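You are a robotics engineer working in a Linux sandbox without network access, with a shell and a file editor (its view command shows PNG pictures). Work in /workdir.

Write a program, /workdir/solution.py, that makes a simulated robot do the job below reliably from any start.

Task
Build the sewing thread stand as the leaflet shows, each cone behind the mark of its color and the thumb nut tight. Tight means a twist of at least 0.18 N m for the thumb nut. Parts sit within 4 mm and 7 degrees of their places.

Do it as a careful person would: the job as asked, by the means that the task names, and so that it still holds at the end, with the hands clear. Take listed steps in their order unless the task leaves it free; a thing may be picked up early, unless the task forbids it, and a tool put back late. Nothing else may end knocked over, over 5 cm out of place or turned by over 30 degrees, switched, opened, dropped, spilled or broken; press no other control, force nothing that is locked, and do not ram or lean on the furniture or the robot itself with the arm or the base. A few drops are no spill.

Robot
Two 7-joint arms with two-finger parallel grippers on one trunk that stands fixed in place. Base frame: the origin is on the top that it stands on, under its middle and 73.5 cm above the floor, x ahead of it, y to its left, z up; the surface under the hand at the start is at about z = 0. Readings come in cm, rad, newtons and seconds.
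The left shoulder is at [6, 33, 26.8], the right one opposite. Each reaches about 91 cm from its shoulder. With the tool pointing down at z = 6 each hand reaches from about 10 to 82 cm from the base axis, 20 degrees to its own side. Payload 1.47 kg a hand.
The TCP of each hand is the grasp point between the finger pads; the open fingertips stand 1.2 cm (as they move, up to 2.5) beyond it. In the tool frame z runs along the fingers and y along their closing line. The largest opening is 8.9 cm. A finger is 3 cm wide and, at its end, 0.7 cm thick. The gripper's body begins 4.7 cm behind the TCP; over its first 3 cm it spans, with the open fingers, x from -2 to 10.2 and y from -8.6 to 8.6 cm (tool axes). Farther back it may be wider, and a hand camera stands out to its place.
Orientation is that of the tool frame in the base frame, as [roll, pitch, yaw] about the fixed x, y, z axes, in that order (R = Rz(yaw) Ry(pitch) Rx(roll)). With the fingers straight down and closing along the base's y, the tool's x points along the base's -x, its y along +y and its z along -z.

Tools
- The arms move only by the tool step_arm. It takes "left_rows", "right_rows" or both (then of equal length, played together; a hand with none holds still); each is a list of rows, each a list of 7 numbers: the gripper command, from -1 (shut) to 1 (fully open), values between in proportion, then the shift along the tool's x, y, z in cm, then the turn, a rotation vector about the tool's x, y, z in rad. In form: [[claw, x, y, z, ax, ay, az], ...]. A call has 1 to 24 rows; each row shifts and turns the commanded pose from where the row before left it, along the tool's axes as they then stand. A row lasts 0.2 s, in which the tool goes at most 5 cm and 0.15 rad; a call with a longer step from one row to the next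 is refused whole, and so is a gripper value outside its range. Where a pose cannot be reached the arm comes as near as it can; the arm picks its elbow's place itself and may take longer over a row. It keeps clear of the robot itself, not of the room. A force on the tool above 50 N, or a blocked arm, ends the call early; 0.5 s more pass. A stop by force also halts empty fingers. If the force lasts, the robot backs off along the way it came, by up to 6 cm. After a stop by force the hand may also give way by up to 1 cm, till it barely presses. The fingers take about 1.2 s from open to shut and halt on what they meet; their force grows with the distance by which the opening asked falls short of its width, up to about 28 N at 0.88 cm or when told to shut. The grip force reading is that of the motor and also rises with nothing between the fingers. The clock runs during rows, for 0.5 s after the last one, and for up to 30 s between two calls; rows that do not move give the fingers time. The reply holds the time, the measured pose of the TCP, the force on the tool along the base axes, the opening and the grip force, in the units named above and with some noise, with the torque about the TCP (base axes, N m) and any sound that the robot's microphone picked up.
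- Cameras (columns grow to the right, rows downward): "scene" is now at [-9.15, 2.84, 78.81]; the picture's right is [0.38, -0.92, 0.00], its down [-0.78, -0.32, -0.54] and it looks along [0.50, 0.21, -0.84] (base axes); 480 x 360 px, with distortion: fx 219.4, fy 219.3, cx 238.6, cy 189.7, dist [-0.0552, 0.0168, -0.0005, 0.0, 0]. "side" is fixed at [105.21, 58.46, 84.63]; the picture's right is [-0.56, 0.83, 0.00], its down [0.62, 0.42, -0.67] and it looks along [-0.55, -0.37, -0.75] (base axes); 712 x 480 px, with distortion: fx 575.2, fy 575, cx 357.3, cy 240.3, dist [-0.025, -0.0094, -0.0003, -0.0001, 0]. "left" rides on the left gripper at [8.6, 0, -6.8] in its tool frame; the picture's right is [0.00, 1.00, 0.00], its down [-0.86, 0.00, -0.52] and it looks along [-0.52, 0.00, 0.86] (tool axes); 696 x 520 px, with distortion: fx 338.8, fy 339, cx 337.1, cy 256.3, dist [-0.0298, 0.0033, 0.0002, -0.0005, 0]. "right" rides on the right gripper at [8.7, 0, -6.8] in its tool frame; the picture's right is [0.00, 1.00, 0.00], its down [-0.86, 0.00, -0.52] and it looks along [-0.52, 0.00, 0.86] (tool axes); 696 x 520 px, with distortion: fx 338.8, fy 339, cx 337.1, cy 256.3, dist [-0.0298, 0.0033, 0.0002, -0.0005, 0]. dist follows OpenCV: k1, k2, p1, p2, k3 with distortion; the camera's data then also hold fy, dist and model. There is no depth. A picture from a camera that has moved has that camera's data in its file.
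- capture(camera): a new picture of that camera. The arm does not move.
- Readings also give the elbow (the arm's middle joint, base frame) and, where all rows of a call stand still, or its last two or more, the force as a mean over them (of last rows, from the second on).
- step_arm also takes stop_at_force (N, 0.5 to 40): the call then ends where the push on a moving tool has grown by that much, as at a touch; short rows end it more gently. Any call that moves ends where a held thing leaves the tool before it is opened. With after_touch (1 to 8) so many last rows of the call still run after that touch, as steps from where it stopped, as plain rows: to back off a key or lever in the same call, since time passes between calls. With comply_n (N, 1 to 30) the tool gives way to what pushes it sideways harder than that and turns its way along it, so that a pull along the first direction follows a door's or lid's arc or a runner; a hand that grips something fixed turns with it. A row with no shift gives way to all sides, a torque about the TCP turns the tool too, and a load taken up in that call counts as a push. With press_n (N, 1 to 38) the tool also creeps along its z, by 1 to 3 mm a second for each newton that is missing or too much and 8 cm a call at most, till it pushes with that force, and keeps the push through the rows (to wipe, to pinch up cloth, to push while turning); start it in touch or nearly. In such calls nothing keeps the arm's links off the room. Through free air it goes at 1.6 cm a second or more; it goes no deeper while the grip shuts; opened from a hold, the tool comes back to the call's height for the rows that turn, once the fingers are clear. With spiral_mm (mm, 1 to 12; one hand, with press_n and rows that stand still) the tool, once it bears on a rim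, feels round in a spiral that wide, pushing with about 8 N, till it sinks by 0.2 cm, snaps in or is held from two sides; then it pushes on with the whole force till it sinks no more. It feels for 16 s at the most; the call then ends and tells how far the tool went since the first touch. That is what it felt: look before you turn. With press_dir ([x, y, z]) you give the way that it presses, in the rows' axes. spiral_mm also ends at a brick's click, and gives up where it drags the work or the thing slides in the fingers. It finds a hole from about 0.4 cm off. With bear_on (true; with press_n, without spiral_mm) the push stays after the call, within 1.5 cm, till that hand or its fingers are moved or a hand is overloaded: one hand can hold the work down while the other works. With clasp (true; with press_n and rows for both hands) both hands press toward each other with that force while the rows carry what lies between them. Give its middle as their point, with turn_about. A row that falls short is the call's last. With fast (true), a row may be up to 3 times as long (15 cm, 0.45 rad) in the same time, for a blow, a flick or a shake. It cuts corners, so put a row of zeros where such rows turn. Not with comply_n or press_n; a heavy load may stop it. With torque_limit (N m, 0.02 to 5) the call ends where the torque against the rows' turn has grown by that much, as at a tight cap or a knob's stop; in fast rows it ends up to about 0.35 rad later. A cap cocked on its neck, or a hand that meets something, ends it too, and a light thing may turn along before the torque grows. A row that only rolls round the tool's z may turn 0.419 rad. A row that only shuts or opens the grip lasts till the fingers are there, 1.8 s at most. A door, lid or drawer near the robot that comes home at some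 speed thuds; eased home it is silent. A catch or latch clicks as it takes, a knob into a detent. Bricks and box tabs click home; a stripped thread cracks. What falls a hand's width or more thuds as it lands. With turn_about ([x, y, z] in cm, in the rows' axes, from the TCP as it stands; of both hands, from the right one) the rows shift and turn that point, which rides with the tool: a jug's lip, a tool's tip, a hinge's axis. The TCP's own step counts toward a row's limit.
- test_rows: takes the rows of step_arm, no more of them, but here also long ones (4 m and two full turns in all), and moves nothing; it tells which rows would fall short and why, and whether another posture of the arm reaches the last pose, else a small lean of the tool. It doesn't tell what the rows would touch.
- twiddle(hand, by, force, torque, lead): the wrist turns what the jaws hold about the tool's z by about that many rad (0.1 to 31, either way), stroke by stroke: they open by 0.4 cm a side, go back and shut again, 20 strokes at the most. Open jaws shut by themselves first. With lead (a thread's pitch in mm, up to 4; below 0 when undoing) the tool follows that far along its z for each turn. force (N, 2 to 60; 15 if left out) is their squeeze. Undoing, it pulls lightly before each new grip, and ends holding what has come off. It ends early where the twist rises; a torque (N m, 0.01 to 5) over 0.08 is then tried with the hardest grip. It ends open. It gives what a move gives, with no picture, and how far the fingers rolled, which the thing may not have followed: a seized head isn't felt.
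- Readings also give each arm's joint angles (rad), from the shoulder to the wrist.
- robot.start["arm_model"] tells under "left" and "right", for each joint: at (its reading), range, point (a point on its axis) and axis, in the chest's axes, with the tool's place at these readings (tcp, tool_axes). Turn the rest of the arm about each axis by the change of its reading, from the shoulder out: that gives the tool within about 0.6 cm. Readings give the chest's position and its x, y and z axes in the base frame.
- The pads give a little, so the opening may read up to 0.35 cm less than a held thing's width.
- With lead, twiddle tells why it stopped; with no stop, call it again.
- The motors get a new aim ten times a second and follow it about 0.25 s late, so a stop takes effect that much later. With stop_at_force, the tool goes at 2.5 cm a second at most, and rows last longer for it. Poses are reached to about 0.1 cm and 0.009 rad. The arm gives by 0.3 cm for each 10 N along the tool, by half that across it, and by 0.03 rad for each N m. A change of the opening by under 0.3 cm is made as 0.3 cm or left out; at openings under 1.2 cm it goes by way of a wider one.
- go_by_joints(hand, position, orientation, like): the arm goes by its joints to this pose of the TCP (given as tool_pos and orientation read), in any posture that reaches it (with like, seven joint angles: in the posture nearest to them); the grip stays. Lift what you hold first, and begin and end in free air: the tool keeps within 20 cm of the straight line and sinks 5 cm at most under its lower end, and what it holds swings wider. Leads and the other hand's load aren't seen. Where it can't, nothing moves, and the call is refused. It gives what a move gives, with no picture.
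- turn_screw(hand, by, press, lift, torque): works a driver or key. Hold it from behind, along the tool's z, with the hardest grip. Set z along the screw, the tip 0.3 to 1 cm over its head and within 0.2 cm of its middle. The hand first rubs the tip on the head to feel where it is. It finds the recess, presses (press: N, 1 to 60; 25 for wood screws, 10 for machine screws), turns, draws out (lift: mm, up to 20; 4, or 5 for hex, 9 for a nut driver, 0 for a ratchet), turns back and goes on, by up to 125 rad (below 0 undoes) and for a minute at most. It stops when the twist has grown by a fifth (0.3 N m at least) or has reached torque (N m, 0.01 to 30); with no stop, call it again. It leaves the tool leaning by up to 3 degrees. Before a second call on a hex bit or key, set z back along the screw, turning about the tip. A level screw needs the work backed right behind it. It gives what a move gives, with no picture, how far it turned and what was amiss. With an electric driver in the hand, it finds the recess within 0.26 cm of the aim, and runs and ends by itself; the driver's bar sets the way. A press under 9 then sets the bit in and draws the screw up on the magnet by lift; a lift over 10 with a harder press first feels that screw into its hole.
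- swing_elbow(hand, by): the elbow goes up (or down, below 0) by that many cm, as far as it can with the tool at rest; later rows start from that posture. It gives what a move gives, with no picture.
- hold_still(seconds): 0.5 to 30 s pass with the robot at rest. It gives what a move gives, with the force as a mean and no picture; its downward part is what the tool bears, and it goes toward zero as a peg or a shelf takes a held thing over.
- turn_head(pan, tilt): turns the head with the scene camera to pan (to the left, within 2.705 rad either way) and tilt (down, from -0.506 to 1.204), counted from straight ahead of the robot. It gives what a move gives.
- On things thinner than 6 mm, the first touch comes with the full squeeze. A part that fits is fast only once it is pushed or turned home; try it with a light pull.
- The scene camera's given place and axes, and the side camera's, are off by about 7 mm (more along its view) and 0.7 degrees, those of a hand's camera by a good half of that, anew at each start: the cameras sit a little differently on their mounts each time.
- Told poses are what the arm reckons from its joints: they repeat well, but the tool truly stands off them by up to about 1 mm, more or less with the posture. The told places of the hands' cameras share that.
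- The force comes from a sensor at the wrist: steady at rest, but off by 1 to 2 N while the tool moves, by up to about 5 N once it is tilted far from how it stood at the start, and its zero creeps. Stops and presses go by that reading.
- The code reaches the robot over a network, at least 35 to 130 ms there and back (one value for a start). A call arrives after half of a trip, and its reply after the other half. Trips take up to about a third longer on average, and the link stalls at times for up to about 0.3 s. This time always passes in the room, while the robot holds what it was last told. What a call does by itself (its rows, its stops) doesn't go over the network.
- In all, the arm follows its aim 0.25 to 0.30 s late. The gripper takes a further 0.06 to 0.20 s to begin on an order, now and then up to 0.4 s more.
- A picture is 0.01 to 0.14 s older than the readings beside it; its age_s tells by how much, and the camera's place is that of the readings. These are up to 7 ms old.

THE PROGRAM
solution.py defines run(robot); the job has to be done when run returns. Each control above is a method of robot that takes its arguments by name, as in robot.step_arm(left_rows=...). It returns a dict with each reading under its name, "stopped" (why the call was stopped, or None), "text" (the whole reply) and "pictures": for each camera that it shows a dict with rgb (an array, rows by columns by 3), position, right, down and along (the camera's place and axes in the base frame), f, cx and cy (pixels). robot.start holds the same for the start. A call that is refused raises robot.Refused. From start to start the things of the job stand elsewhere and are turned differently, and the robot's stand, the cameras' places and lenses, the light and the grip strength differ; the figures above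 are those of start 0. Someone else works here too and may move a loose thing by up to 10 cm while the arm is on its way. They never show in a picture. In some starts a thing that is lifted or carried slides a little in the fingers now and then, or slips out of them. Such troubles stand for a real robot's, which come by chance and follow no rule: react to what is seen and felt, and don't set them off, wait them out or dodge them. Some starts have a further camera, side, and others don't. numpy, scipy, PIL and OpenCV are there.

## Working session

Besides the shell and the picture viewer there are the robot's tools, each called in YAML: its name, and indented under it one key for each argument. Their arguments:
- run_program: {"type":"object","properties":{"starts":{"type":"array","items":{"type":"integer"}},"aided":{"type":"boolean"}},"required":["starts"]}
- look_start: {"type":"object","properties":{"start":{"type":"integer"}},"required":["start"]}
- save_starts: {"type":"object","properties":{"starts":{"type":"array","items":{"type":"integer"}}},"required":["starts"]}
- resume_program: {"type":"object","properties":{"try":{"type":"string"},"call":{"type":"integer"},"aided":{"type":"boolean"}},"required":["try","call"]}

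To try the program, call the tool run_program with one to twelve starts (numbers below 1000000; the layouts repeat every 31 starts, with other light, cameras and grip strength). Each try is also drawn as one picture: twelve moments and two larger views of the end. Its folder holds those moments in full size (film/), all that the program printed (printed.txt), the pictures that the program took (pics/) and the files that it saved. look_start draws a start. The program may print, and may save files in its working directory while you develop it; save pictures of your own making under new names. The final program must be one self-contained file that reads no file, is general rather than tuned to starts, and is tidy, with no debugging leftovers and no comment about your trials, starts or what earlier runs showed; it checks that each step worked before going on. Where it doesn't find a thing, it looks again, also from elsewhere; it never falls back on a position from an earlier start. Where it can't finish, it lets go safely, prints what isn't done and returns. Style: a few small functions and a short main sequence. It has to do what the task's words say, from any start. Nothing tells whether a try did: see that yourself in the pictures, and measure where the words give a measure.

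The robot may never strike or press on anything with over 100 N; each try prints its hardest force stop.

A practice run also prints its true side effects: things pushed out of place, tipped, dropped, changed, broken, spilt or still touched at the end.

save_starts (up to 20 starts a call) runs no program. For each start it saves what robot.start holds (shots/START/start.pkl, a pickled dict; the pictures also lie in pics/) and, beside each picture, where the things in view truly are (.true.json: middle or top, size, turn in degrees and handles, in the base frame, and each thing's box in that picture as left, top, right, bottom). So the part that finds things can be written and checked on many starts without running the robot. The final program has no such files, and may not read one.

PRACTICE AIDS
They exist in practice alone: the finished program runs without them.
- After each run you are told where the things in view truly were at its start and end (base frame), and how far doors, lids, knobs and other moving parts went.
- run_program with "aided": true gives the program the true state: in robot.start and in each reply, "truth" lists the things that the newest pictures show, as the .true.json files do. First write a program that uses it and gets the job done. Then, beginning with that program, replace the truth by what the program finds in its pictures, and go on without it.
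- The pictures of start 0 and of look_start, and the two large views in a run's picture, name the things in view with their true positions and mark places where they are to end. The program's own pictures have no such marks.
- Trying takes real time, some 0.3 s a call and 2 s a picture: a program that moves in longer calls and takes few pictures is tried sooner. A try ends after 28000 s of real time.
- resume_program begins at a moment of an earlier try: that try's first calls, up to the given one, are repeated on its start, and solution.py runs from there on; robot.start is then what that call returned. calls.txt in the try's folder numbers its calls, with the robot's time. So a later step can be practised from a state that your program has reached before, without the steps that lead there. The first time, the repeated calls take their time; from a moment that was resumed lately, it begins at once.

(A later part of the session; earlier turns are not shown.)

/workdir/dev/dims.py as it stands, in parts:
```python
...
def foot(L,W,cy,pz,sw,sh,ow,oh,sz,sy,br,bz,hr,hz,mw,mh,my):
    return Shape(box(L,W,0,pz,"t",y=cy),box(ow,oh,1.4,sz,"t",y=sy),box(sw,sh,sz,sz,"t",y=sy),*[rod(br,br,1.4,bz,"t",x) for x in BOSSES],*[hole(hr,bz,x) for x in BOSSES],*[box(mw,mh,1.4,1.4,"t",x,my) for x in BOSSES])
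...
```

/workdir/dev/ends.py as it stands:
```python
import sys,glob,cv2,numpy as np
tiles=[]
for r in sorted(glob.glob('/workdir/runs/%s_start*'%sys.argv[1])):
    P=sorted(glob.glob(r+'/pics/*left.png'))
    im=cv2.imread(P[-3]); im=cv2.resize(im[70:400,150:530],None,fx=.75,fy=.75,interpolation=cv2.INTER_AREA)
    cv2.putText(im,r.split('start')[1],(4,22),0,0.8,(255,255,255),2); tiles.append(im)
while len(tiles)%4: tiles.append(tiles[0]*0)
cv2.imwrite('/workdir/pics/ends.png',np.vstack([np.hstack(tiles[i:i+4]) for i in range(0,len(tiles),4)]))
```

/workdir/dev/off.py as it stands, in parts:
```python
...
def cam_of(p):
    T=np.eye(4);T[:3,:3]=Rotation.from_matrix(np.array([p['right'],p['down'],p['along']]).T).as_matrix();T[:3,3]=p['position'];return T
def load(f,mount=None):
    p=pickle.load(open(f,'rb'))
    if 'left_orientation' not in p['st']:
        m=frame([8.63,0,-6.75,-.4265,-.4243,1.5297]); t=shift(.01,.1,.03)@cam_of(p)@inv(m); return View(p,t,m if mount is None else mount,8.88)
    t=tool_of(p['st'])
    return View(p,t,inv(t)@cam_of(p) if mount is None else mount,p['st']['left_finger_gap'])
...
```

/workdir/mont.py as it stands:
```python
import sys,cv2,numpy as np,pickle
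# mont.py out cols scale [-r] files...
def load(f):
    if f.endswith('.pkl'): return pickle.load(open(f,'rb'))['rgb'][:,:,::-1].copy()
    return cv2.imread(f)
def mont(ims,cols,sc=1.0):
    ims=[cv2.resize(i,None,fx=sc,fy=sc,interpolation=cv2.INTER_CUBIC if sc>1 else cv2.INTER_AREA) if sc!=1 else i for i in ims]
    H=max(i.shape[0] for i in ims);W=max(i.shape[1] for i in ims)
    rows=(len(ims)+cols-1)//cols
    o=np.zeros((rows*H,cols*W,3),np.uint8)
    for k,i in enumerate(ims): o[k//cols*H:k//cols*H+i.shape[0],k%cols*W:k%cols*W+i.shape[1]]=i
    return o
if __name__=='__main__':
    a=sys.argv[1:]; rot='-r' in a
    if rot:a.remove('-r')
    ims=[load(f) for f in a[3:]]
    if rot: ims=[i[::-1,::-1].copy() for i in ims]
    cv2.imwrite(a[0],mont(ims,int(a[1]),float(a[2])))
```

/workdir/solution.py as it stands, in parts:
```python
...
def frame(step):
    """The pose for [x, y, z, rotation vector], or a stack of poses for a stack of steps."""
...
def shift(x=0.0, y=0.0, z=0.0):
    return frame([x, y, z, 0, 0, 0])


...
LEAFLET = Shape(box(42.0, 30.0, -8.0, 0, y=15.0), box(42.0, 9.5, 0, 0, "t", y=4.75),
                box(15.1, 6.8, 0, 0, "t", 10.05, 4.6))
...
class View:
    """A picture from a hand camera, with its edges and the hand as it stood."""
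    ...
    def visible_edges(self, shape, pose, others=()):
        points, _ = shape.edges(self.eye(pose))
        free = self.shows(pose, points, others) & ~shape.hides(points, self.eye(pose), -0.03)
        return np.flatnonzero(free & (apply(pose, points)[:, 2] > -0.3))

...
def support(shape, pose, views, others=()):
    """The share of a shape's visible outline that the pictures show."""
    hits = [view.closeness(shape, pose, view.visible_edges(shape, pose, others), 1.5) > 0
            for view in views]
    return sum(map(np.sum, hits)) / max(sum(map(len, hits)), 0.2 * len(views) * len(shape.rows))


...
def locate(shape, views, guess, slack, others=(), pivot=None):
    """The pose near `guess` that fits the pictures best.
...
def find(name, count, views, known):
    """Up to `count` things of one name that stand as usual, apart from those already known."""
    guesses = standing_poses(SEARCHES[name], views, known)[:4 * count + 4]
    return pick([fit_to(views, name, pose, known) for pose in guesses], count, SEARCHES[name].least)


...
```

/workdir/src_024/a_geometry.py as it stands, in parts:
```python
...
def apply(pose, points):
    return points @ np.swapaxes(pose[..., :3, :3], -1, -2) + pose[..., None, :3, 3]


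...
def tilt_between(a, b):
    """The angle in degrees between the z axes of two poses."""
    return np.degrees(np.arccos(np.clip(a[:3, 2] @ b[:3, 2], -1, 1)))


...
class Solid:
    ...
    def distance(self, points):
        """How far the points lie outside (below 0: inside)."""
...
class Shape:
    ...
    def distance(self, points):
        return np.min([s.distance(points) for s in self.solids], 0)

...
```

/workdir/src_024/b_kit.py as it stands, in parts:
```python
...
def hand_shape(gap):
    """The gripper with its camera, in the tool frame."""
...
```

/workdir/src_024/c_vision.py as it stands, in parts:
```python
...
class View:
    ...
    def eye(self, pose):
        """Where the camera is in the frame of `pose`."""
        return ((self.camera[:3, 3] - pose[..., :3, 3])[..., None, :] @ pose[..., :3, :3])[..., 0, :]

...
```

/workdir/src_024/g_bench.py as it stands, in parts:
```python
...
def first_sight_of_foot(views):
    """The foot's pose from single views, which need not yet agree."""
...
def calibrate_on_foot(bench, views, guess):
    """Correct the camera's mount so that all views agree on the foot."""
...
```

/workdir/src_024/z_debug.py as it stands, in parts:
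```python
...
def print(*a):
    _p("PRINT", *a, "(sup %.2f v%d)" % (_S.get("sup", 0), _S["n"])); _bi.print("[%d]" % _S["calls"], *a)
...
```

run_program:
  starts: [125,126,127,128,129,130,131,132,133,134]

```text
start 125: the program ran to its end; ended at 1018 s after 459 calls; force stops 0; side effects: none; picture: runs/024_start125/film.png
truly, at the start (base frame, cm): thread stand foot middle [51.5, 12.4, 2.7], turned -176.0 degrees; mast middle [68.6, 11.5, 8.7], turned -176.0 degrees; spindle middle [34.9, 19.8, 4.9], turned -176.0 degrees; cone holder middle [56.1, 24.7, 2.5], turned 34.0 degrees; red mini cone middle [23.6, 9.3, 4.5], turned 130.0 degrees; spindle middle [30.5, 19.5, 4.9], turned -176.0 degrees; cone holder middle [79.6, 20.1, 2.5], turned 30.0 degrees; yellow mini cone middle [79.9, 13.1, 4.5], turned -104.0 degrees; spindle middle [26.0, 19.2, 4.9], turned -176.0 degrees; cone holder middle [9.8, 16.9, 1.6], turned -76.0 degrees; blue mini cone middle [34.2, 7.7, 4.5], turned 85.0 degrees; guide arm middle [75.1, 27.0, 2.5], turned -176.0 degrees; thumb nut middle [18.8, 21.7, 1.7], turned -176.0 degrees; thread stand leaflet middle [52.2, -11.4, 13.3], turned 179.0 degrees; thread stand parts board middle [51.1, 17.9, 1.6], turned -176.0 degrees
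truly, at the end (base frame, cm): thread stand foot middle [51.5, 12.4, 2.7], turned -176.0 degrees; mast middle [51.7, 8.6, 10.1], turned -177.0 degrees; spindle middle [51.3, 14.6, 6.3], turned -157.0 degrees; cone holder middle [51.3, 14.5, 5.3], turned -6.0 degrees; red mini cone middle [59.9, 15.1, 7.8], turned -31.0 degrees; spindle middle [42.9, 14.0, 6.3], turned -149.0 degrees; cone holder middle [59.9, 15.1, 5.3], turned -26.0 degrees; yellow mini cone middle [51.3, 14.5, 7.8], turned 155.0 degrees; spindle middle [59.8, 15.1, 6.3], turned -128.0 degrees; cone holder middle [42.9, 14.0, 5.3], turned -176.0 degrees; blue mini cone middle [42.9, 13.9, 7.8], turned -73.0 degrees; guide arm middle [51.7, 8.6, 16.2], turned -178.0 degrees; thumb nut middle [51.7, 8.6, 17.4], turned 90.0 degrees; thread stand leaflet middle [52.2, -11.4, 13.3], turned 179.0 degrees; thread stand parts board middle [51.1, 17.9, 1.6], turned -176.0 degrees
Setback: the cone slipped out.
The thread stand is built and its thumb nut is tight.

start 126: the program ran to its end; ended at 909 s after 390 calls; force stops 0; side effects: none; picture: runs/024_start126/film.png
truly, at the start (base frame, cm): thread stand foot middle [51.5, 9.4, 2.7], turned 180.0 degrees; mast middle [68.5, 7.2, 8.7], turned 180.0 degrees; spindle middle [35.6, 17.9, 4.9], turned 180.0 degrees; cone holder middle [67.8, 33.1, 1.6], turned 88.0 degrees; red mini cone middle [26.0, 7.4, 4.5], turned 180.0 degrees; spindle middle [31.1, 17.9, 4.9], turned 180.0 degrees; cone holder middle [36.4, 32.6, 1.6], turned 171.0 degrees; yellow mini cone middle [75.5, 7.2, 4.5], turned 180.0 degrees; spindle middle [26.6, 17.9, 4.9], turned 180.0 degrees; cone holder middle [18.3, 8.9, 2.5], turned -115.0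 degrees; blue mini cone middle [35.3, 6.7, 4.5], turned 175.0 degrees; guide arm middle [76.1, 22.2, 2.5], turned 180.0 degrees; thumb nut middle [19.6, 20.9, 1.7], turned 180.0 degrees; thread stand leaflet middle [49.0, -10.2, 13.3], turned -179.0 degrees; thread stand parts board middle [51.5, 14.8, 1.6], turned 180.0 degrees
truly, at the end (base frame, cm): thread stand foot middle [51.5, 9.4, 2.7], turned 180.0 degrees; mast middle [51.5, 5.5, 10.1], turned 179.0 degrees; spindle middle [51.6, 11.5, 6.3], turned -165.0 degrees; cone holder middle [60.1, 11.4, 5.3], turned 58.0 degrees; red mini cone middle [60.1, 11.5, 7.8], turned 14.0 degrees; spindle middle [43.1, 11.6, 6.3], turned -165.0 degrees; cone holder middle [51.6, 11.5, 5.3], turned 141.0 degrees; yellow mini cone middle [51.5, 11.5, 7.8], turned 89.0 degrees; spindle middle [60.0, 11.5, 6.3], turned -119.0 degrees; cone holder middle [43.1, 11.6, 5.3], turned -130.0 degrees; blue mini cone middle [43.2, 11.6, 7.8], turned 25.0 degrees; guide arm middle [51.6, 5.5, 16.2], turned 178.0 degrees; thumb nut middle [51.5, 5.5, 17.4], turned -96.0 degrees; thread stand leaflet middle [49.0, -10.2, 13.3], turned -179.0 degrees; thread stand parts board middle [51.6, 14.8, 1.6], turned 180.0 degrees
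The thread stand is built and its thumb nut is tight.

start 127: the program ran to its end; ended at 919 s after 398 calls; force stops 0; side effects: none; picture: runs/024_start127/film.png
truly, at the start (base frame, cm): thread stand foot middle [51.4, 10.8, 2.7], turned 177.0 degrees; mast middle [68.3, 7.9, 8.7], turned 177.0 degrees; spindle middle [35.8, 19.9, 4.9], turned 177.0 degrees; cone holder middle [86.1, 7.6, 2.5], turned 149.0 degrees; red mini cone middle [23.5, 8.6, 4.5], turned 179.0 degrees; spindle middle [31.3, 20.1, 4.9], turned 177.0 degrees; cone holder middle [61.0, 25.0, 2.5], turned -60.0 degrees; yellow mini cone middle [75.3, 7.6, 4.5], turned 177.0 degrees; spindle middle [26.8, 20.3, 4.9], turned 177.0 degrees; cone holder middle [4.1, 15.1, 1.6], turned 77.0 degrees; blue mini cone middle [33.5, 9.5, 4.5], turned 177.0 degrees; guide arm middle [76.5, 22.6, 2.5], turned 177.0 degrees; thumb nut middle [21.4, 25.0, 1.7], turned 0.0 degrees; thread stand leaflet middle [50.7, -10.7, 13.3], turned 178.0 degrees; thread stand parts board middle [51.7, 16.2, 1.6], turned 177.0 degrees
truly, at the end (base frame, cm): thread stand foot middle [51.4, 10.8, 2.7], turned 177.0 degrees; mast middle [51.2, 6.9, 10.1], turned 177.0 degrees; spindle middle [51.5, 12.9, 6.3], turned -171.0 degrees; cone holder middle [60.0, 12.4, 5.3], turned 87.0 degrees; red mini cone middle [60.0, 12.4, 7.8], turned 27.0 degrees; spindle middle [43.0, 13.3, 6.3], turned -174.0 degrees; cone holder middle [51.6, 13.0, 5.3], turned -107.0 degrees; yellow mini cone middle [51.6, 13.0, 7.8], turned 101.0 degrees; spindle middle [60.0, 12.5, 6.3], turned -126.0 degrees; cone holder middle [42.9, 13.3, 5.3], turned -150.0 degrees; blue mini cone middle [42.9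, 13.3, 7.8], turned 10.0 degrees; guide arm middle [51.3, 6.9, 16.2], turned 175.0 degrees; thumb nut middle [51.2, 6.9, 17.4], turned 35.0 degrees; thread stand leaflet middle [50.7, -10.7, 13.3], turned 178.0 degrees; thread stand parts board middle [51.7, 16.2, 1.6], turned 177.0 degrees
The thread stand is built and its thumb nut is tight.

start 128: the program ran to its end; ended at 1110 s after 505 calls; force stops 0; side effects: none; picture: runs/024_start128/film.png
truly, at the start (base frame, cm): thread stand foot middle [50.0, 10.6, 2.7], turned -180.0 degrees; mast middle [67.0, 8.5, 8.7], turned -180.0 degrees; spindle middle [34.0, 19.0, 4.9], turned -180.0 degrees; cone holder middle [86.6, 9.8, 2.5], turned -11.0 degrees; red mini cone middle [24.5, 8.5, 4.5], turned -180.0 degrees; spindle middle [29.5, 19.0, 4.9], turned -180.0 degrees; cone holder middle [70.6, 29.0, 2.2], turned 165.0 degrees; yellow mini cone middle [78.8, 10.1, 4.5], turned -39.0 degrees; spindle middle [25.0, 19.0, 4.9], turned -180.0 degrees; cone holder middle [36.6, 32.2, 1.6], turned -28.0 degrees; blue mini cone middle [32.2, 8.5, 4.5], turned -180.0 degrees; guide arm middle [74.5, 23.5, 2.5], turned -180.0 degrees; thumb nut middle [16.3, 16.9, 1.7], turned 162.0 degrees; thread stand leaflet middle [51.5, -10.7, 13.3], turned -174.0 degrees; thread stand parts board middle [50.0, 16.0, 1.6], turned -180.0 degrees
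truly, at the end (base frame, cm): thread stand foot middle [50.0, 10.6, 2.7], turned -180.0 degrees; mast middle [50.0, 6.7, 10.1], turned 180.0 degrees; spindle middle [50.0, 12.7, 6.3], turned -165.0 degrees; cone holder middle [58.5, 12.6, 5.3], turned -102.0 degrees; red mini cone middle [58.5, 12.6, 7.8], turned 15.0 degrees; spindle middle [41.5, 12.7, 6.3], turned -151.0 degrees; cone holder middle [50.1, 12.8, 5.3], turned -45.0 degrees; yellow mini cone middle [50.1, 12.8, 7.8], turned 112.0 degrees; spindle middle [58.5, 12.7, 6.3], turned -135.0 degrees; cone holder middle [41.5, 12.6, 5.3], turned -101.0 degrees; blue mini cone middle [41.5, 12.6, 7.8], turned 166.0 degrees; guide arm middle [50.0, 6.7, 16.2], turned 178.0 degrees; thumb nut middle [50.0, 6.7, 17.4], turned -98.0 degrees; thread stand leaflet middle [51.5, -10.7, 13.3], turned -174.0 degrees; thread stand parts board middle [50.0, 16.0, 1.6], turned -180.0 degrees
Setback: the holder is not where it was.
Setback: the holder could not be taken as it lay, so room was made.
The thread stand is built and its thumb nut is tight.

start 129: the program ran to its end; ended at 1005 s after 441 calls; force stops 0; side effects: none; picture: runs/024_start129/film.png
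truly, at the start (base frame, cm): thread stand foot middle [50.0, 10.6, 2.7], turned -180.0 degrees; mast middle [67.0, 8.5, 8.7], turned -180.0 degrees; spindle middle [34.0, 19.0, 4.9], turned -180.0 degrees; cone holder middle [75.9, 32.4, 1.6], turned 165.0 degrees; red mini cone middle [26.0, 8.5, 4.5], turned 176.0 degrees; spindle middle [29.5, 19.0, 4.9], turned -180.0 degrees; cone holder middle [50.7, 29.7, 2.1], turned -108.0 degrees; yellow mini cone middle [74.0, 8.5, 4.5], turned -180.0 degrees; spindle middle [25.0, 19.0, 4.9], turned -180.0 degrees; cone holder middle [32.9, 31.7, 1.6], turned -14.0 degrees; blue mini cone middle [33.3, 8.6, 4.5], turned 94.0 degrees; guide arm middle [74.5, 23.5, 2.5], turned -180.0 degrees; thumb nut middle [19.2, 10.7, 1.7], turned 35.0 degrees; thread stand leaflet middle [52.5, -11.8, 13.3], turned 174.0 degrees; thread stand parts board middle [50.0, 16.0, 1.6], turned -180.0 degrees
truly, at the end (base frame, cm): thread stand foot middle [50.0, 10.6, 2.7], turned -180.0 degrees; mast middle [50.0, 6.7, 10.1], turned 180.0 degrees; spindle middle [50.0, 12.7, 6.3], turned -165.0 degrees; cone holder middle [58.6, 12.7, 5.3], turned 28.0 degrees; red mini cone middle [58.6, 12.7, 7.8], turned 12.0 degrees; spindle middle [41.5, 12.7, 6.3], turned -151.0 degrees; cone holder middle [50.1, 12.7, 5.3], turned 13.0 degrees; yellow mini cone middle [50.1, 12.7, 7.8], turned 120.0 degrees; spindle middle [58.5, 12.7, 6.3], turned -135.0 degrees; cone holder middle [41.4, 12.6, 5.3], turned 135.0 degrees; blue mini cone middle [41.4, 12.6, 7.8], turned -57.0 degrees; guide arm middle [50.0, 6.7, 16.2], turned 178.0 degrees; thumb nut middle [50.0, 6.7, 17.4], turned -47.0 degrees; thread stand leaflet middle [52.5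, -11.8, 13.3], turned 174.0 degrees; thread stand parts board middle [50.0, 16.0, 1.6], turned -180.0 degrees
Setback: the holder is not where it was.
The thread stand is built and its thumb nut is tight.

start 130: the program ran to its end; ended at 1158 s after 500 calls; force stops 0; side effects: none; picture: runs/024_start130/film.png
truly, at the start (base frame, cm): thread stand foot middle [49.0, 20.9, 2.6], turned 76.0 degrees; mast middle [67.0, 8.5, 8.7], turned -180.0 degrees; spindle middle [34.0, 19.0, 4.9], turned -180.0 degrees; cone holder middle [87.3, 14.9, 2.5], turned -60.0 degrees; red mini cone middle [24.5, 8.5, 4.5], turned -180.0 degrees; spindle middle [29.5, 19.0, 4.9], turned -180.0 degrees; cone holder middle [73.0, 32.8, 1.6], turned 111.0 degrees; yellow mini cone middle [76.8, 9.4, 4.5], turned 162.0 degrees; spindle middle [25.0, 19.0, 4.9], turned -180.0 degrees; cone holder middle [22.0, 29.6, 2.1], turned -69.0 degrees; blue mini cone middle [32.2, 8.5, 4.5], turned -180.0 degrees; guide arm middle [74.5, 23.5, 2.5], turned -180.0 degrees; thumb nut middle [18.0, 22.0, 1.7], turned -180.0 degrees; thread stand leaflet middle [51.1, -8.5, 13.3], turned 179.0 degrees; thread stand parts board middle [50.0, 16.0, 1.6], turned -180.0 degrees
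truly, at the end (base frame, cm): thread stand foot middle [49.0, 20.9, 2.6], turned 76.0 degrees; mast middle [45.2, 21.9, 9.9], turned 75.0 degrees; spindle middle [51.1, 20.4, 6.2], turned -57.0 degrees; cone holder middle [49.1, 12.2, 5.3], turned 138.0 degrees; red mini cone middle [49.2, 12.3, 7.7], turned 76.0 degrees; spindle middle [53.1, 28.6, 6.1], turned 0.0 degrees; cone holder middle [51.1, 20.5, 5.2], turned 33.0 degrees; yellow mini cone middle [51.2, 20.5, 7.6], turned 44.0 degrees; spindle middle [49.1, 12.2, 6.3], turned 30.0 degrees; cone holder middle [53.2, 28.6, 5.1], turned -14.0 degrees; blue mini cone middle [53.2, 28.6, 7.5], turned 61.0 degrees; guide arm middle [45.2, 22.0, 16.1], turned -107.0 degrees; thumb nut middle [45.2, 22.0, 17.3], turned 176.0 degrees; thread stand parts board middle [50.0, 16.0, 1.6], turned 180.0 degrees; thread stand leaflet middle [51.1, -8.9, 13.3], turned 179.0 degrees
Setback: the holder slipped out.
Setback: the holder slipped out.
The thread stand is built and its thumb nut is tight.

start 131: the program ran to its end; ended at 925 s after 432 calls; force stops 0; side effects: none; picture: runs/024_start131/film.png
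truly, at the start (base frame, cm): thread stand foot middle [50.0, 10.5, 2.7], turned -180.0 degrees; mast middle [67.0, 8.5, 8.7], turned -180.0 degrees; spindle middle [34.0, 19.0, 4.9], turned -180.0 degrees; cone holder middle [72.1, 31.8, 1.6], turned 144.0 degrees; red mini cone middle [24.5, 8.5, 4.5], turned -180.0 degrees; spindle middle [29.5, 19.0, 4.9], turned -180.0 degrees; cone holder middle [41.4, 24.8, 2.5], turned 60.0 degrees; yellow mini cone middle [74.0, 8.5, 4.5], turned -180.0 degrees; spindle middle [25.0, 19.0, 4.9], turned -180.0 degrees; cone holder middle [35.3, 32.4, 1.6], turned 45.0 degrees; blue mini cone middle [32.2, 8.5, 4.5], turned -180.0 degrees; guide arm middle [74.5, 23.5, 2.5], turned -180.0 degrees; thumb nut middle [18.0, 22.0, 1.7], turned -180.0 degrees; thread stand leaflet middle [51.5, -11.1, 13.3], turned -175.0 degrees; thread stand parts board middle [50.0, 16.0, 1.6], turned -180.0 degrees
truly, at the end (base frame, cm): thread stand foot middle [50.0, 10.5, 2.7], turned 180.0 degrees; mast middle [50.0, 6.7, 10.1], turned 180.0 degrees; spindle middle [50.0, 12.7, 6.3], turned -167.0 degrees; cone holder middle [58.5, 12.7, 5.3], turned 98.0 degrees; red mini cone middle [58.5, 12.8, 7.8], turned 15.0 degrees; spindle middle [41.5, 12.7, 6.3], turned -149.0 degrees; cone holder middle [50.1, 12.7, 5.3], turned 15.0 degrees; yellow mini cone middle [50.1, 12.7, 7.8], turned 120.0 degrees; spindle middle [58.5, 12.7, 6.3], turned -136.0 degrees; cone holder middle [41.6, 12.8, 5.3], turned -165.0 degrees; blue mini cone middle [41.6, 12.8, 7.8], turned 165.0 degrees; guide arm middle [50.0, 6.7, 16.2], turned 179.0 degrees; thumb nut middle [50.0, 6.7, 17.4], turned -96.0 degrees; thread stand leaflet middle [51.5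, -11.1, 13.3], turned -175.0 degrees; thread stand parts board middle [50.0, 16.0, 1.6], turned 180.0 degrees
The thread stand is built and its thumb nut is tight.

start 132: the program ran to its end; ended at 1047 s after 467 calls; force stops 0; side effects: none; picture: runs/024_start132/film.png
truly, at the start (base frame, cm): thread stand foot middle [48.9, 11.6, 2.7], turned -3.0 degrees; mast middle [67.5, 7.6, 8.7], turned 180.0 degrees; spindle middle [34.6, 18.3, 4.9], turned 180.0 degrees; cone holder middle [83.5, 31.8, 1.6], turned -72.0 degrees; red mini cone middle [25.0, 7.9, 4.5], turned 180.0 degrees; spindle middle [30.1, 18.3, 4.9], turned 180.0 degrees; cone holder middle [59.9, 24.4, 2.5], turned -155.0 degrees; yellow mini cone middle [74.5, 7.5, 4.5], turned 180.0 degrees; spindle middle [25.6, 18.4, 4.9], turned 180.0 degrees; cone holder middle [29.2, 30.5, 1.6], turned -100.0 degrees; blue mini cone middle [32.7, 7.8, 4.5], turned 180.0 degrees; guide arm middle [75.1, 22.5, 2.5], turned 180.0 degrees; thumb nut middle [17.5, 19.5, 1.7], turned -11.0 degrees; thread stand leaflet middle [49.0, -10.4, 13.3], turned 175.0 degrees; thread stand parts board middle [50.5, 15.2, 1.6], turned 180.0 degrees
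truly, at the end (base frame, cm): thread stand foot middle [48.9, 11.6, 2.7], turned -3.0 degrees; mast middle [49.2, 15.4, 10.1], turned 176.0 degrees; spindle middle [48.8, 9.4, 6.3], turned 13.0 degrees; cone holder middle [57.3, 8.9, 5.3], turned 180.0 degrees; red mini cone middle [40.3, 9.8, 7.8], turned 177.0 degrees; spindle middle [57.3, 9.0, 6.3], turned -136.0 degrees; cone holder middle [48.9, 9.3, 5.3], turned -37.0 degrees; yellow mini cone middle [48.9, 9.3, 7.8], turned -93.0 degrees; spindle middle [40.3, 9.9, 6.3], turned 25.0 degrees; cone holder middle [40.3, 9.8, 5.3], turned 74.0 degrees; blue mini cone middle [57.3, 8.9, 7.8], turned -3.0 degrees; guide arm middle [49.2, 15.4, 16.2], turned 175.0 degrees; thumb nut middle [49.2, 15.4, 17.4], turned -46.0 degrees; thread stand leaflet middle [49.0, -10.4, 13.3], turned 175.0 degrees; thread stand parts board middle [50.5, 15.2, 1.6], turned 180.0 degrees
Setback: the spindle slipped out.
The thread stand is built and its thumb nut is tight.

start 133: the program ran to its end; ended at 1271 s after 562 calls; force stops 0; side effects: none; picture: runs/024_start133/film.png
truly, at the start (base frame, cm): thread stand foot middle [50.8, 10.1, 2.7], turned 179.0 degrees; mast middle [67.8, 7.9, 8.7], turned 179.0 degrees; spindle middle [34.9, 18.8, 4.9], turned 179.0 degrees; cone holder middle [68.7, 33.6, 1.6], turned -164.0 degrees; red mini cone middle [26.6, 7.2, 4.5], turned -5.0 degrees; spindle middle [30.4, 18.8, 4.9], turned 179.0 degrees; cone holder middle [81.2, 6.5, 2.5], turned -178.0 degrees; yellow mini cone middle [74.8, 7.8, 4.5], turned 179.0 degrees; spindle middle [25.9, 18.9, 4.9], turned 179.0 degrees; cone holder middle [42.2, 31.9, 1.6], turned 14.0 degrees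; blue mini cone middle [33.0, 8.3, 4.5], turned 179.0 degrees; guide arm middle [75.5, 22.8, 2.5], turned 179.0 degrees; thumb nut middle [20.4, 23.1, 1.7], turned 89.0 degrees; thread stand leaflet middle [49.3, -10.5, 13.3], turned -178.0 degrees; thread stand parts board middle [50.9, 15.6, 1.6], turned 179.0 degrees
truly, at the end (base frame, cm): thread stand foot middle [50.8, 10.1, 2.7], turned 179.0 degrees; mast middle [50.8, 6.3, 10.1], turned 177.0 degrees; spindle middle [50.9, 12.3, 6.3], turned -166.0 degrees; cone holder middle [42.4, 12.3, 5.3], turned -151.0 degrees; red mini cone middle [59.3, 12.1, 7.8], turned 175.0 degrees; spindle middle [42.4, 12.3, 6.3], turned -155.0 degrees; cone holder middle [59.3, 12.1, 5.3], turned 61.0 degrees; yellow mini cone middle [51.0, 12.3, 7.8], turned 104.0 degrees; spindle middle [59.4, 12.1, 6.3], turned 32.0 degrees; cone holder middle [50.9, 12.2, 5.3], turned -17.0 degrees; blue mini cone middle [42.4, 12.2, 7.8], turned 28.0 degrees; guide arm middle [50.9, 6.3, 16.2], turned 176.0 degrees; thumb nut middle [50.8, 6.3, 17.4], turned 113.0 degrees; thread stand leaflet middle [49.3, -10.5, 13.3], turned -178.0 degrees; thread stand parts board middle [50.9, 15.6, 1.6], turned 179.0 degrees
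Setback: the spindle slipped out.
Setback: the holder slipped out.
Setback: the nut is not where it was.
The thread stand is built and its thumb nut is tight.

start 134: the program ran to its end; ended at 1001 s after 444 calls; force stops 0; side effects: none; picture: runs/024_start134/film.png
truly, at the start (base frame, cm): thread stand foot middle [50.0, 10.6, 2.7], turned -180.0 degrees; mast middle [67.0, 8.5, 8.7], turned -180.0 degrees; spindle middle [34.0, 19.0, 4.9], turned -180.0 degrees; cone holder middle [64.7, 33.8, 1.6], turned -149.0 degrees; red mini cone middle [24.5, 8.5, 4.5], turned -180.0 degrees; spindle middle [29.5, 19.0, 4.9], turned -180.0 degrees; cone holder middle [84.4, 16.8, 2.5], turned -148.0 degrees; yellow mini cone middle [82.2, 8.3, 4.5], turned 39.0 degrees; spindle middle [25.0, 19.0, 4.9], turned -180.0 degrees; cone holder middle [39.7, 27.2, 2.5], turned -124.0 degrees; blue mini cone middle [32.7, 6.6, 4.5], turned -79.0 degrees; guide arm middle [74.5, 23.5, 2.5], turned -180.0 degrees; thumb nut middle [18.0, 22.0, 1.7], turned -180.0 degrees; thread stand leaflet middle [53.0, -9.7, 13.3], turned -178.0 degrees; thread stand parts board middle [50.0, 16.0, 1.6], turned -180.0 degrees
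truly, at the end (base frame, cm): thread stand foot middle [50.0, 10.6, 2.7], turned -180.0 degrees; mast middle [50.0, 6.7, 10.1], turned 178.0 degrees; spindle middle [50.0, 12.7, 6.3], turned -165.0 degrees; cone holder middle [41.5, 12.7, 5.3], turned -29.0 degrees; red mini cone middle [58.5, 12.6, 7.8], turned 15.0 degrees; spindle middle [41.5, 12.7, 6.3], turned -150.0 degrees; cone holder middle [58.5, 12.6, 5.3], turned 136.0 degrees; yellow mini cone middle [50.0, 12.6, 7.8], turned -66.0 degrees; spindle middle [58.5, 12.7, 6.3], turned -135.0 degrees; cone holder middle [50.0, 12.6, 5.3], turned -170.0 degrees; blue mini cone middle [41.5, 12.7, 7.8], turned -79.0 degrees; guide arm middle [50.0, 6.7, 16.2], turned 177.0 degrees; thumb nut middle [50.0, 6.7, 17.4], turned -97.0 degrees; thread stand leaflet middle [53.0, -9.7, 13.3], turned -178.0 degrees; thread stand parts board middle [50.0, 16.0, 1.6], turned -180.0 degrees
Setback: the holder is not where it was.
The thread stand is built and its thumb nut is tight.
```

```bash
cd /workdir; md5sum solution.py runs/024_start130/solution.py; sed -i 's/im=im\[90:400,150:530\].copy()/im=cv2.resize(im[70:400,150:530],None,fx=.75,fy=.75,interpolation=cv2.INTER_AREA)/' dev/ends.py; python dev/ends.py 024; cat > dev/t25.py <<'E'
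# when did the leaflet move?  fit it in each of the program's pictures
exec(open('/workdir/dev/off.py').read())
import json
run=sys.argv[1]; P=sorted(glob.glob('/workdir/runs/%s/pics/*left.json'%run))
calls=[l.split() for l in open('/workdir/runs/%s/calls.txt'%run) if l.split()[-1]=='capture']
m=frame([8.63,0,-6.75,-.4265,-.4243,1.5297])
def V(n):
    d=json.load(open(P[n])); d['rgb']=cv2.imread(P[n][:-4]+'png')[:,:,::-1].copy(); return View(d,cam_of(d)@inv(m),m,8.8)
v9=[V(n) for n in range(1,10)]; L=find('leaflet',1,v9,[])[0].pose; B=find('board',1,v9,[])[0].pose; o=[]
for n in range(1,len(P)):
    v=V(n)
    if len(v.visible_edges(LEAFLET,L))<.45*len(LEAFLET.rows): continue
    p=locate(LEAFLET,[v],L,(.05,.5,.01,.001,.001,.001),(),shift(*L[:3,3]))
    o.append('%d@%.0fs:%+.1f(%.1f)'%(n,float(calls[n-1][1]),10*(p-L)[1,3],support(LEAFLET,p,[v])))
print(' '.join(o))
E
OMP_NUM_THREADS=1 timeout 500 python dev/t25.py 024_start130
```

```text
bd4e05eefcf036b29a68188f8780a4bb  solution.py
bd4e05eefcf036b29a68188f8780a4bb  runs/024_start130/solution.py
1@9s:+0.4(1.0) 2@12s:-0.5(0.8) 5@23s:-0.1(0.5) 8@34s:+2.7(1.0) 9@37s:+2.9(0.9) 10@72s:+0.9(0.9) 16@127s:+3.5(0.5) 17@133s:+3.5(0.4) 20@172s:+0.5(0.6) 24@224s:-1.4(0.3) 30@298s:+0.6(0.4) 31@315s:+1.3(0.5) 38@400s:+0.0(1.0) 39@403s:-0.6(0.9) 42@415s:-0.0(0.5) 45@426s:+2.6(1.0) 46@430s:+2.5(0.9) 47@464s:+0.4(0.4) 56@569s:+0.1(1.0) 57@572s:-0.7(0.9) 60@584s:-0.3(0.5) 63@594s:+2.4(1.0) 64@598s:+2.7(0.9) 65@632s:-1.0(1.0) 67@648s:+2.0(0.6) 68@660s:+1.4(0.5) 76@762s:-3.3(0.8) 82@847s:-6.5(0.4) 83@866s:-3.6(0.7) 86@890s:-4.9(0.4) 87@909s:-2.4(0.6) 92@959s:-1.4(0.9) 93@965s:-3.8(0.6) 94@1137s:-3.6(0.7) 96@1149s:-2.4(0.4) 98@1158s:-0.3(1.0)
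```

View /workdir/pics/ends.png

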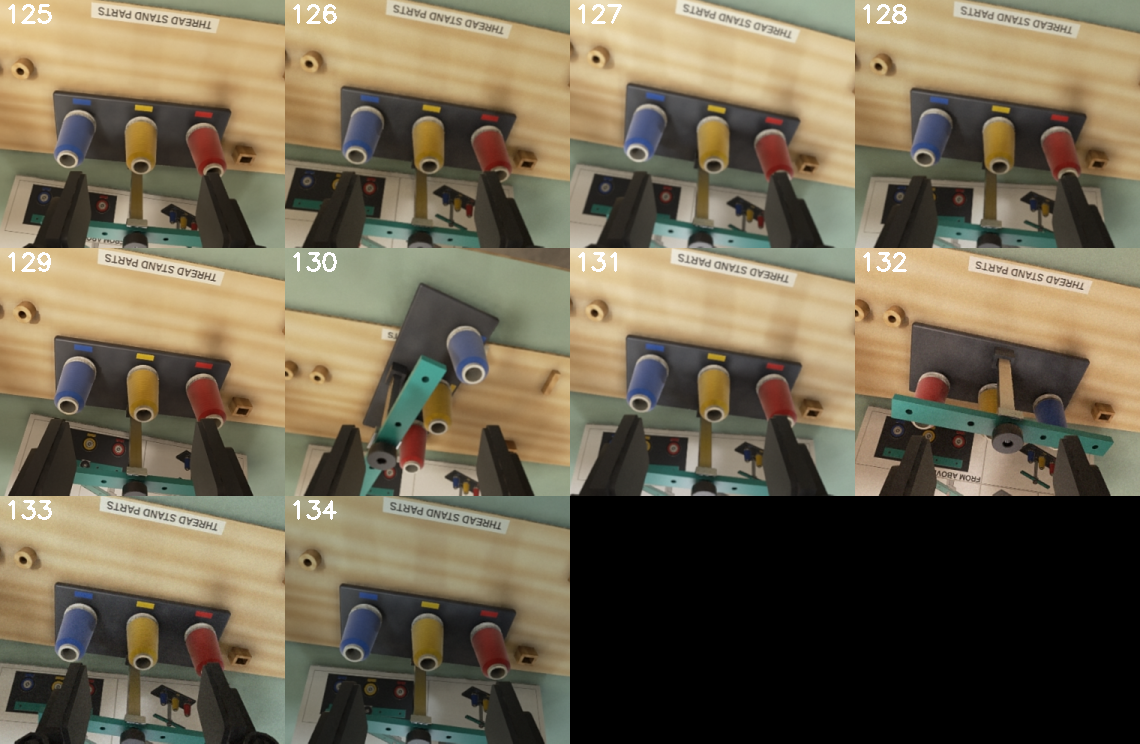

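```bash
cd /workdir; awk '$2>630 && $2<765 && $4!="hold_still"{printf "%s:%s:%s ", $1,$2,substr($4,1,2)}' runs/024_start130/calls.txt; echo; python - <<'E'
import glob,cv2,numpy as np,json
P=sorted(glob.glob('/workdir/runs/024_start130/pics/*left.png')); T=[]
for n in (65,68,69,70,71,72,73,74):
    d=json.load(open(P[n][:-3]+'json')); print(n,d['position'],d['along'])
    im=cv2.resize(cv2.imread(P[n]),None,fx=.46,fy=.46,interpolation=cv2.INTER_AREA); cv2.putText(im,'#%d'%n,(4,22),0,0.7,(255,255,255),2); T.append(im)
cv2.imwrite('/workdir/pics/sb.png',np.vstack([np.hstack(T[:4]),np.hstack(T[4:])]))
E
```

```text
308:630.3:go 309:631.3:go 311:632.5:ca 312:633.7:go 313:636.5:go 314:637.7:go 316:638.8:ca 317:640.8:go 318:645.6:go 319:646.5:go 321:647.6:ca 322:655.0:st 323:656.1:go 324:657.5:go 325:658.5:go 327:659.6:ca 328:664.3:st 330:665.4:ca 331:666.9:st 332:668.9:st 333:673.4:st 334:678.4:st 335:680.8:st 337:681.9:ca 338:685.2:st 339:686.2:st 340:688.8:st 341:694.2:st 342:695.2:st 343:696.4:st 344:700.8:st 346:701.9:ca 347:704.6:st 348:705.9:go 349:709.1:go 350:710.0:go 352:711.2:ca 353:715.9:st 355:717.0:ca 356:718.5:st 357:719.7:st 358:722.2:st 359:727.5:st 361:728.7:ca 362:732.0:st 363:732.8:st 364:733.6:st 365:734.6:st 366:737.2:st 367:742.6:st 368:743.8:st 369:748.4:st 371:749.5:ca 372:752.8:st 373:754.2:go 374:760.1:go 375:761.1:go 377:762.2:ca 
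65 [59.23, 17.14, 24.04] [0.0987, -0.5847, -0.8052]
68 [62.02, 1.85, 23.44] [-0.0033, 0.0308, -0.9995]
69 [61.93, -1.48, 14.3] [-0.0033, 0.0309, -0.9995]
70 [45.01, 14.81, 26.74] [0.2236, 0.0536, -0.9732]
71 [45.32, 11.42, 26.16] [0.2351, 0.0509, -0.9706]
72 [79.76, 7.74, 25.71] [-0.1704, 0.1003, -0.9802]
73 [81.6, 6.61, 16.15] [-0.1707, 0.1005, -0.9801]
74 [51.32, 16.88, 27.58] [0.1748, 0.0841, -0.981]
```

View /workdir/pics/sb.png

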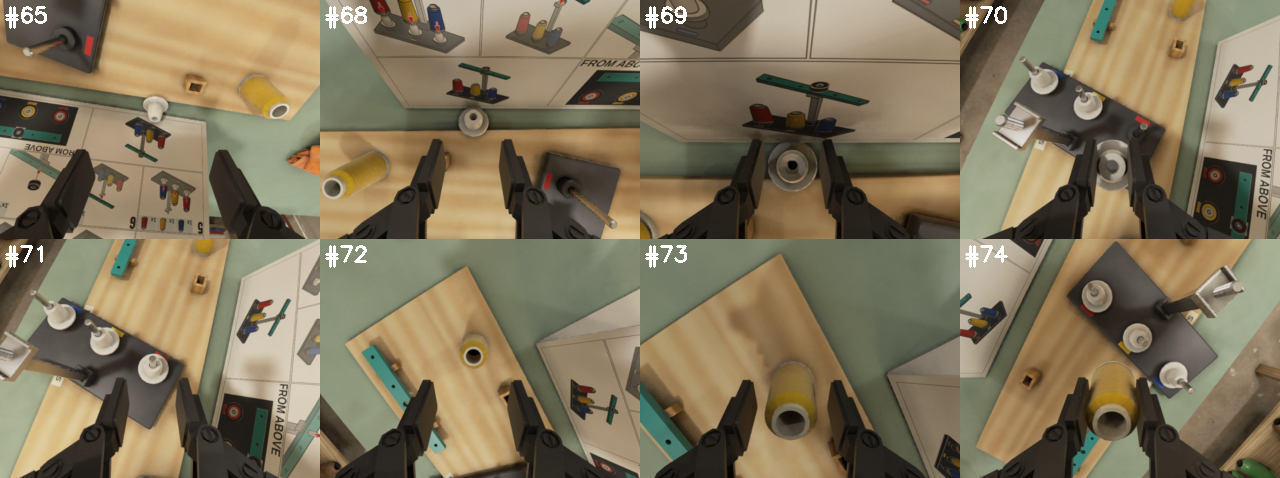

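```bash
cd /workdir; cat > dev/t26.py <<'E'
import sys; sys.argv=['','024_start130']
exec(open('/workdir/dev/t25.py').read().split("for n in range(1,len(P))")[0])
b=type('B',(),{})(); b.arm=type('A',(),{})()
vs=[V(n) for n in range(1,16)]
calibrate_on_foot(b,vs[:9],first_sight_of_foot(vs[:9]))
for v in vs: v.mount=b.arm.mount
calibrate_on_foot(b,vs,b.foot.pose)
def W(n): v=V(n); v.mount=b.arm.mount; return v
L=find('leaflet',1,[W(n) for n in range(56,65)],[])[0].pose; print('leaflet',L[:3,3],tilt_between(L,np.eye(4)))
for n in (65,68,69,70,71,72,73,74,75,76):
    v=W(n); p=max((locate(LEAFLET,[v],shift(y=d)@L,(.03,.2,.01,.001,.001,.001),(),shift(*L[:3,3])) for d in (0,-.4)),key=lambda p:support(LEAFLET,p,[v]))
    sk=hand_shape(4.4).skin; d=LEAFLET.distance(apply(inv(L)@v.tool,sk))
    print(n,'dy %+.1f mm sup %.2f pts %d'%(10*(p-L)[1,3],support(LEAFLET,p,[v]),len(v.visible_edges(LEAFLET,p))),'clear %.2f at'%d.min(),sk[d.argmin()])
E
OMP_NUM_THREADS=1 timeout 500 python dev/t26.py
```

```text
leaflet [51.24  1.22  0.6 ] 59.89517473835506
65 dy +0.8 mm sup 0.97 pts 77 clear 11.84 at [-1.5  -2.76  2.33]
68 dy +0.1 mm sup 0.99 pts 70 clear 7.94 at [ 1.5  -2.76  2.33]
69 dy +0.2 mm sup 0.78 pts 23 clear 0.48 at [ 1.5  -2.76  2.33]
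70 dy -3.9 mm sup 0.98 pts 50 clear 13.22 at [-0.45  7.5  -3.9 ]
71 dy -5.0 mm sup 0.75 pts 61 clear 9.98 at [-0.45  7.5  -3.9 ]
72 dy -5.4 mm sup 0.58 pts 26 clear 12.76 at [1.   2.95 2.33]
73 dy -4.4 mm sup 0.16 pts 13 clear 7.26 at [ 0.45  7.5  -3.9 ]
74 dy -3.8 mm sup 0.86 pts 23 clear 21.07 at [ 1.   -2.95  2.33]
75 dy -4.1 mm sup 0.97 pts 31 clear 23.62 at [ 1.   -2.95  2.33]
76 dy -2.6 mm sup 0.86 pts 90 clear 8.68 at [-5.8   1.13 -8.  ]
```

```bash
cd /workdir && md5sum solution.py dev/final_024.py && wc -l solution.py && python -m py_compile solution.py && echo compiled && grep -n -i -E "open\(|pickle|truth|imwrite|\.save\(|np\.load|json|debug|TODO|start [0-9]|run 0[0-9]" solution.py; ls; python -m pyflakes solution.py 2>/dev/null | head
```

```text
bd4e05eefcf036b29a68188f8780a4bb  solution.py
bd4e05eefcf036b29a68188f8780a4bb  dev/final_024.py
1772 solution.py
compiled
__pycache__
build.sh
dev
lay.py
lay2.py
mont.py
pics
runs
shots
solution.py
src
src_013
src_017
src_019
src_021
src_024
start0
```

```bash
cd /workdir && sed -n 1,60p solution.py && echo ... && tail -90 solution.py
```

```text
"""Builds the sewing thread stand.

The left arm does the work. Its hand camera finds every part by matching the
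part's outline to the edges in the pictures. Lengths are in cm, poses are 4x4
matrices, and a part's own frame lies at the middle of its underside.
"""
from collections import Counter
from contextlib import suppress
from copy import copy
from dataclasses import dataclass
from functools import lru_cache
from itertools import chain, permutations, product
from typing import Callable, NamedTuple

import cv2
import numpy as np
from numpy.linalg import inv, norm
from scipy.ndimage import map_coordinates
from scipy.optimize import least_squares
from scipy.spatial.transform import Rotation


class Setback(Exception):
    """A step did not work out and may be tried again."""


class NoWay(Setback):
    """The arm cannot get to a pose, and has not set out for it."""


class Lost(Setback):
    """A thing is not where it was thought to be."""

    def __init__(self, message, thing=None):
        super().__init__(message)
        self.thing = thing


# ------------------------------------------------------------------- poses

def frame(step):
    """The pose for [x, y, z, rotation vector], or a stack of poses for a stack of steps."""
    step = np.asarray(step, float)
    pose = np.zeros(step.shape[:-1] + (4, 4))
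    pose[..., :3, :3] = Rotation.from_rotvec(step[..., 3:]).as_matrix()
    pose[..., :3, 3] = step[..., :3]
    pose[..., 3, 3] = 1
    return pose


def step_of(pose):
    return np.r_[pose[:3, 3], Rotation.from_matrix(pose[:3, :3]).as_rotvec()]


def shift(x=0.0, y=0.0, z=0.0):
    return frame([x, y, z, 0, 0, 0])


def turn(x=0.0, y=0.0, z=0.0):
    """A turn by a rotation vector given in degrees."""
...
    bench.loose.remove(part)
    bench.fitted[step] = part


def tighten(bench, step):
    """Turn the thumb nut down till it is tight on the guide arm."""
    arm, nut, grip = bench.arm, bench.fitted[step], KINDS["nut"].grips[0]
    nut.pose, grasp = upright(nut.pose, bench.foot.pose), grasp_pose(grip, 0)
    heading, _ = plan_take(arm, nut, grasp, grip.width, grip.width + 2.0, bench.around(nut))
    if heading is None:
        raise Setback("the thumb nut cannot be reached from above")
    reach_for(bench, nut, heading @ grasp, grip.width + 2.0)
    arm.slide(upright(nut.pose, bench.foot.pose) @ heading @ grasp, pace=0.3, force=8)
    for _ in range(4):
        arm.order("twiddle", hand=arm.side, by=31, lead=THREAD_PITCH, torque=TIGHT)
        if "rose to the torque" in arm.state["text"]:
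            break
    else:
        raise Setback("the thumb nut does not get tight")
    let_go(arm)
    sight(bench, views_round(bench, middle(nut), 22, 2), nut, (0.1, 0.1, 0.6, 0.02, 0.02, 0))
    if (inv(place_of(bench, step.onto)) @ nut.pose)[2, 3] > GUIDE.height + 0.35:
        raise Setback("the thumb nut is not down on the guide arm")


def inspect(bench):
    """Look the finished stand over."""
    views = views_of_foot(bench, 36, 3)
    if not follow_foot(bench, views) or any(is_gone(bench, step, views) for step in bench.fitted):
        raise Lost("a part has left its place")


def build(bench):
    """Do what is still to do, in the leaflet's order."""
    if not bench.steps:
        bench.steps = leaflet_steps(get_ready(bench))
    while next_step(bench):
        fit(bench, next_step(bench))
    tighten(bench, bench.steps[-1])
    inspect(bench)


def recover(bench, setback):
    """After a setback: get the hand clear, set a part down for a new grip, and look everything over."""
    arm = bench.arm
    arm.snags.append(arm.approach)
    if isinstance(setback, Lost):
        bench.forget(setback.thing)
    if isinstance(setback, NoWay) and arm.pose[2, 3] < 25:
        arm.slide(shift(z=6.0) @ arm.pose, pace=0.5, force=8)
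    if arm.held:
        lift_clear(bench)
        if not isinstance(setback, Lost):
            put_away(bench)
    elif np.isinf(hand_crowding([arm.pose], FULL_GAP, bench.around(None))):
        let_go(arm)
    if bench.steps:
        survey(bench)


def give_up(bench):
    """Put down what the hand holds, get it clear and say what is not done."""
    arm = bench.arm
    for move in (lambda: arm.held and put_away(bench),
                 lambda: arm.held and lower_to(arm, shift(*arm.held.pose[:2, 3]), 0.5, 4),
                 lambda: let_go(arm)):
        try:
            move()
        except Setback as setback:
            print(f"While letting go: {setback}.")
    missing = [f"the {step} is not fitted" for step in bench.steps if step not in bench.fitted]
    print("Not done:", "; ".join(missing + ["the stand is not known to be tight and whole."]))


def run(robot):
    bench, setback, setbacks = Bench(robot), None, Counter()
    while max(setbacks.values(), default=0) < PATIENCE:
        try:
            if setback:
                recover(bench, setback)
            build(bench)
            print("The thread stand is built and its thumb nut is tight.")
            return
        except Setback as error:
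            setback = error.with_traceback(None)
            setbacks[next_step(bench)] += 1
            print(f"Setback: {error}.")
    give_up(bench)
```

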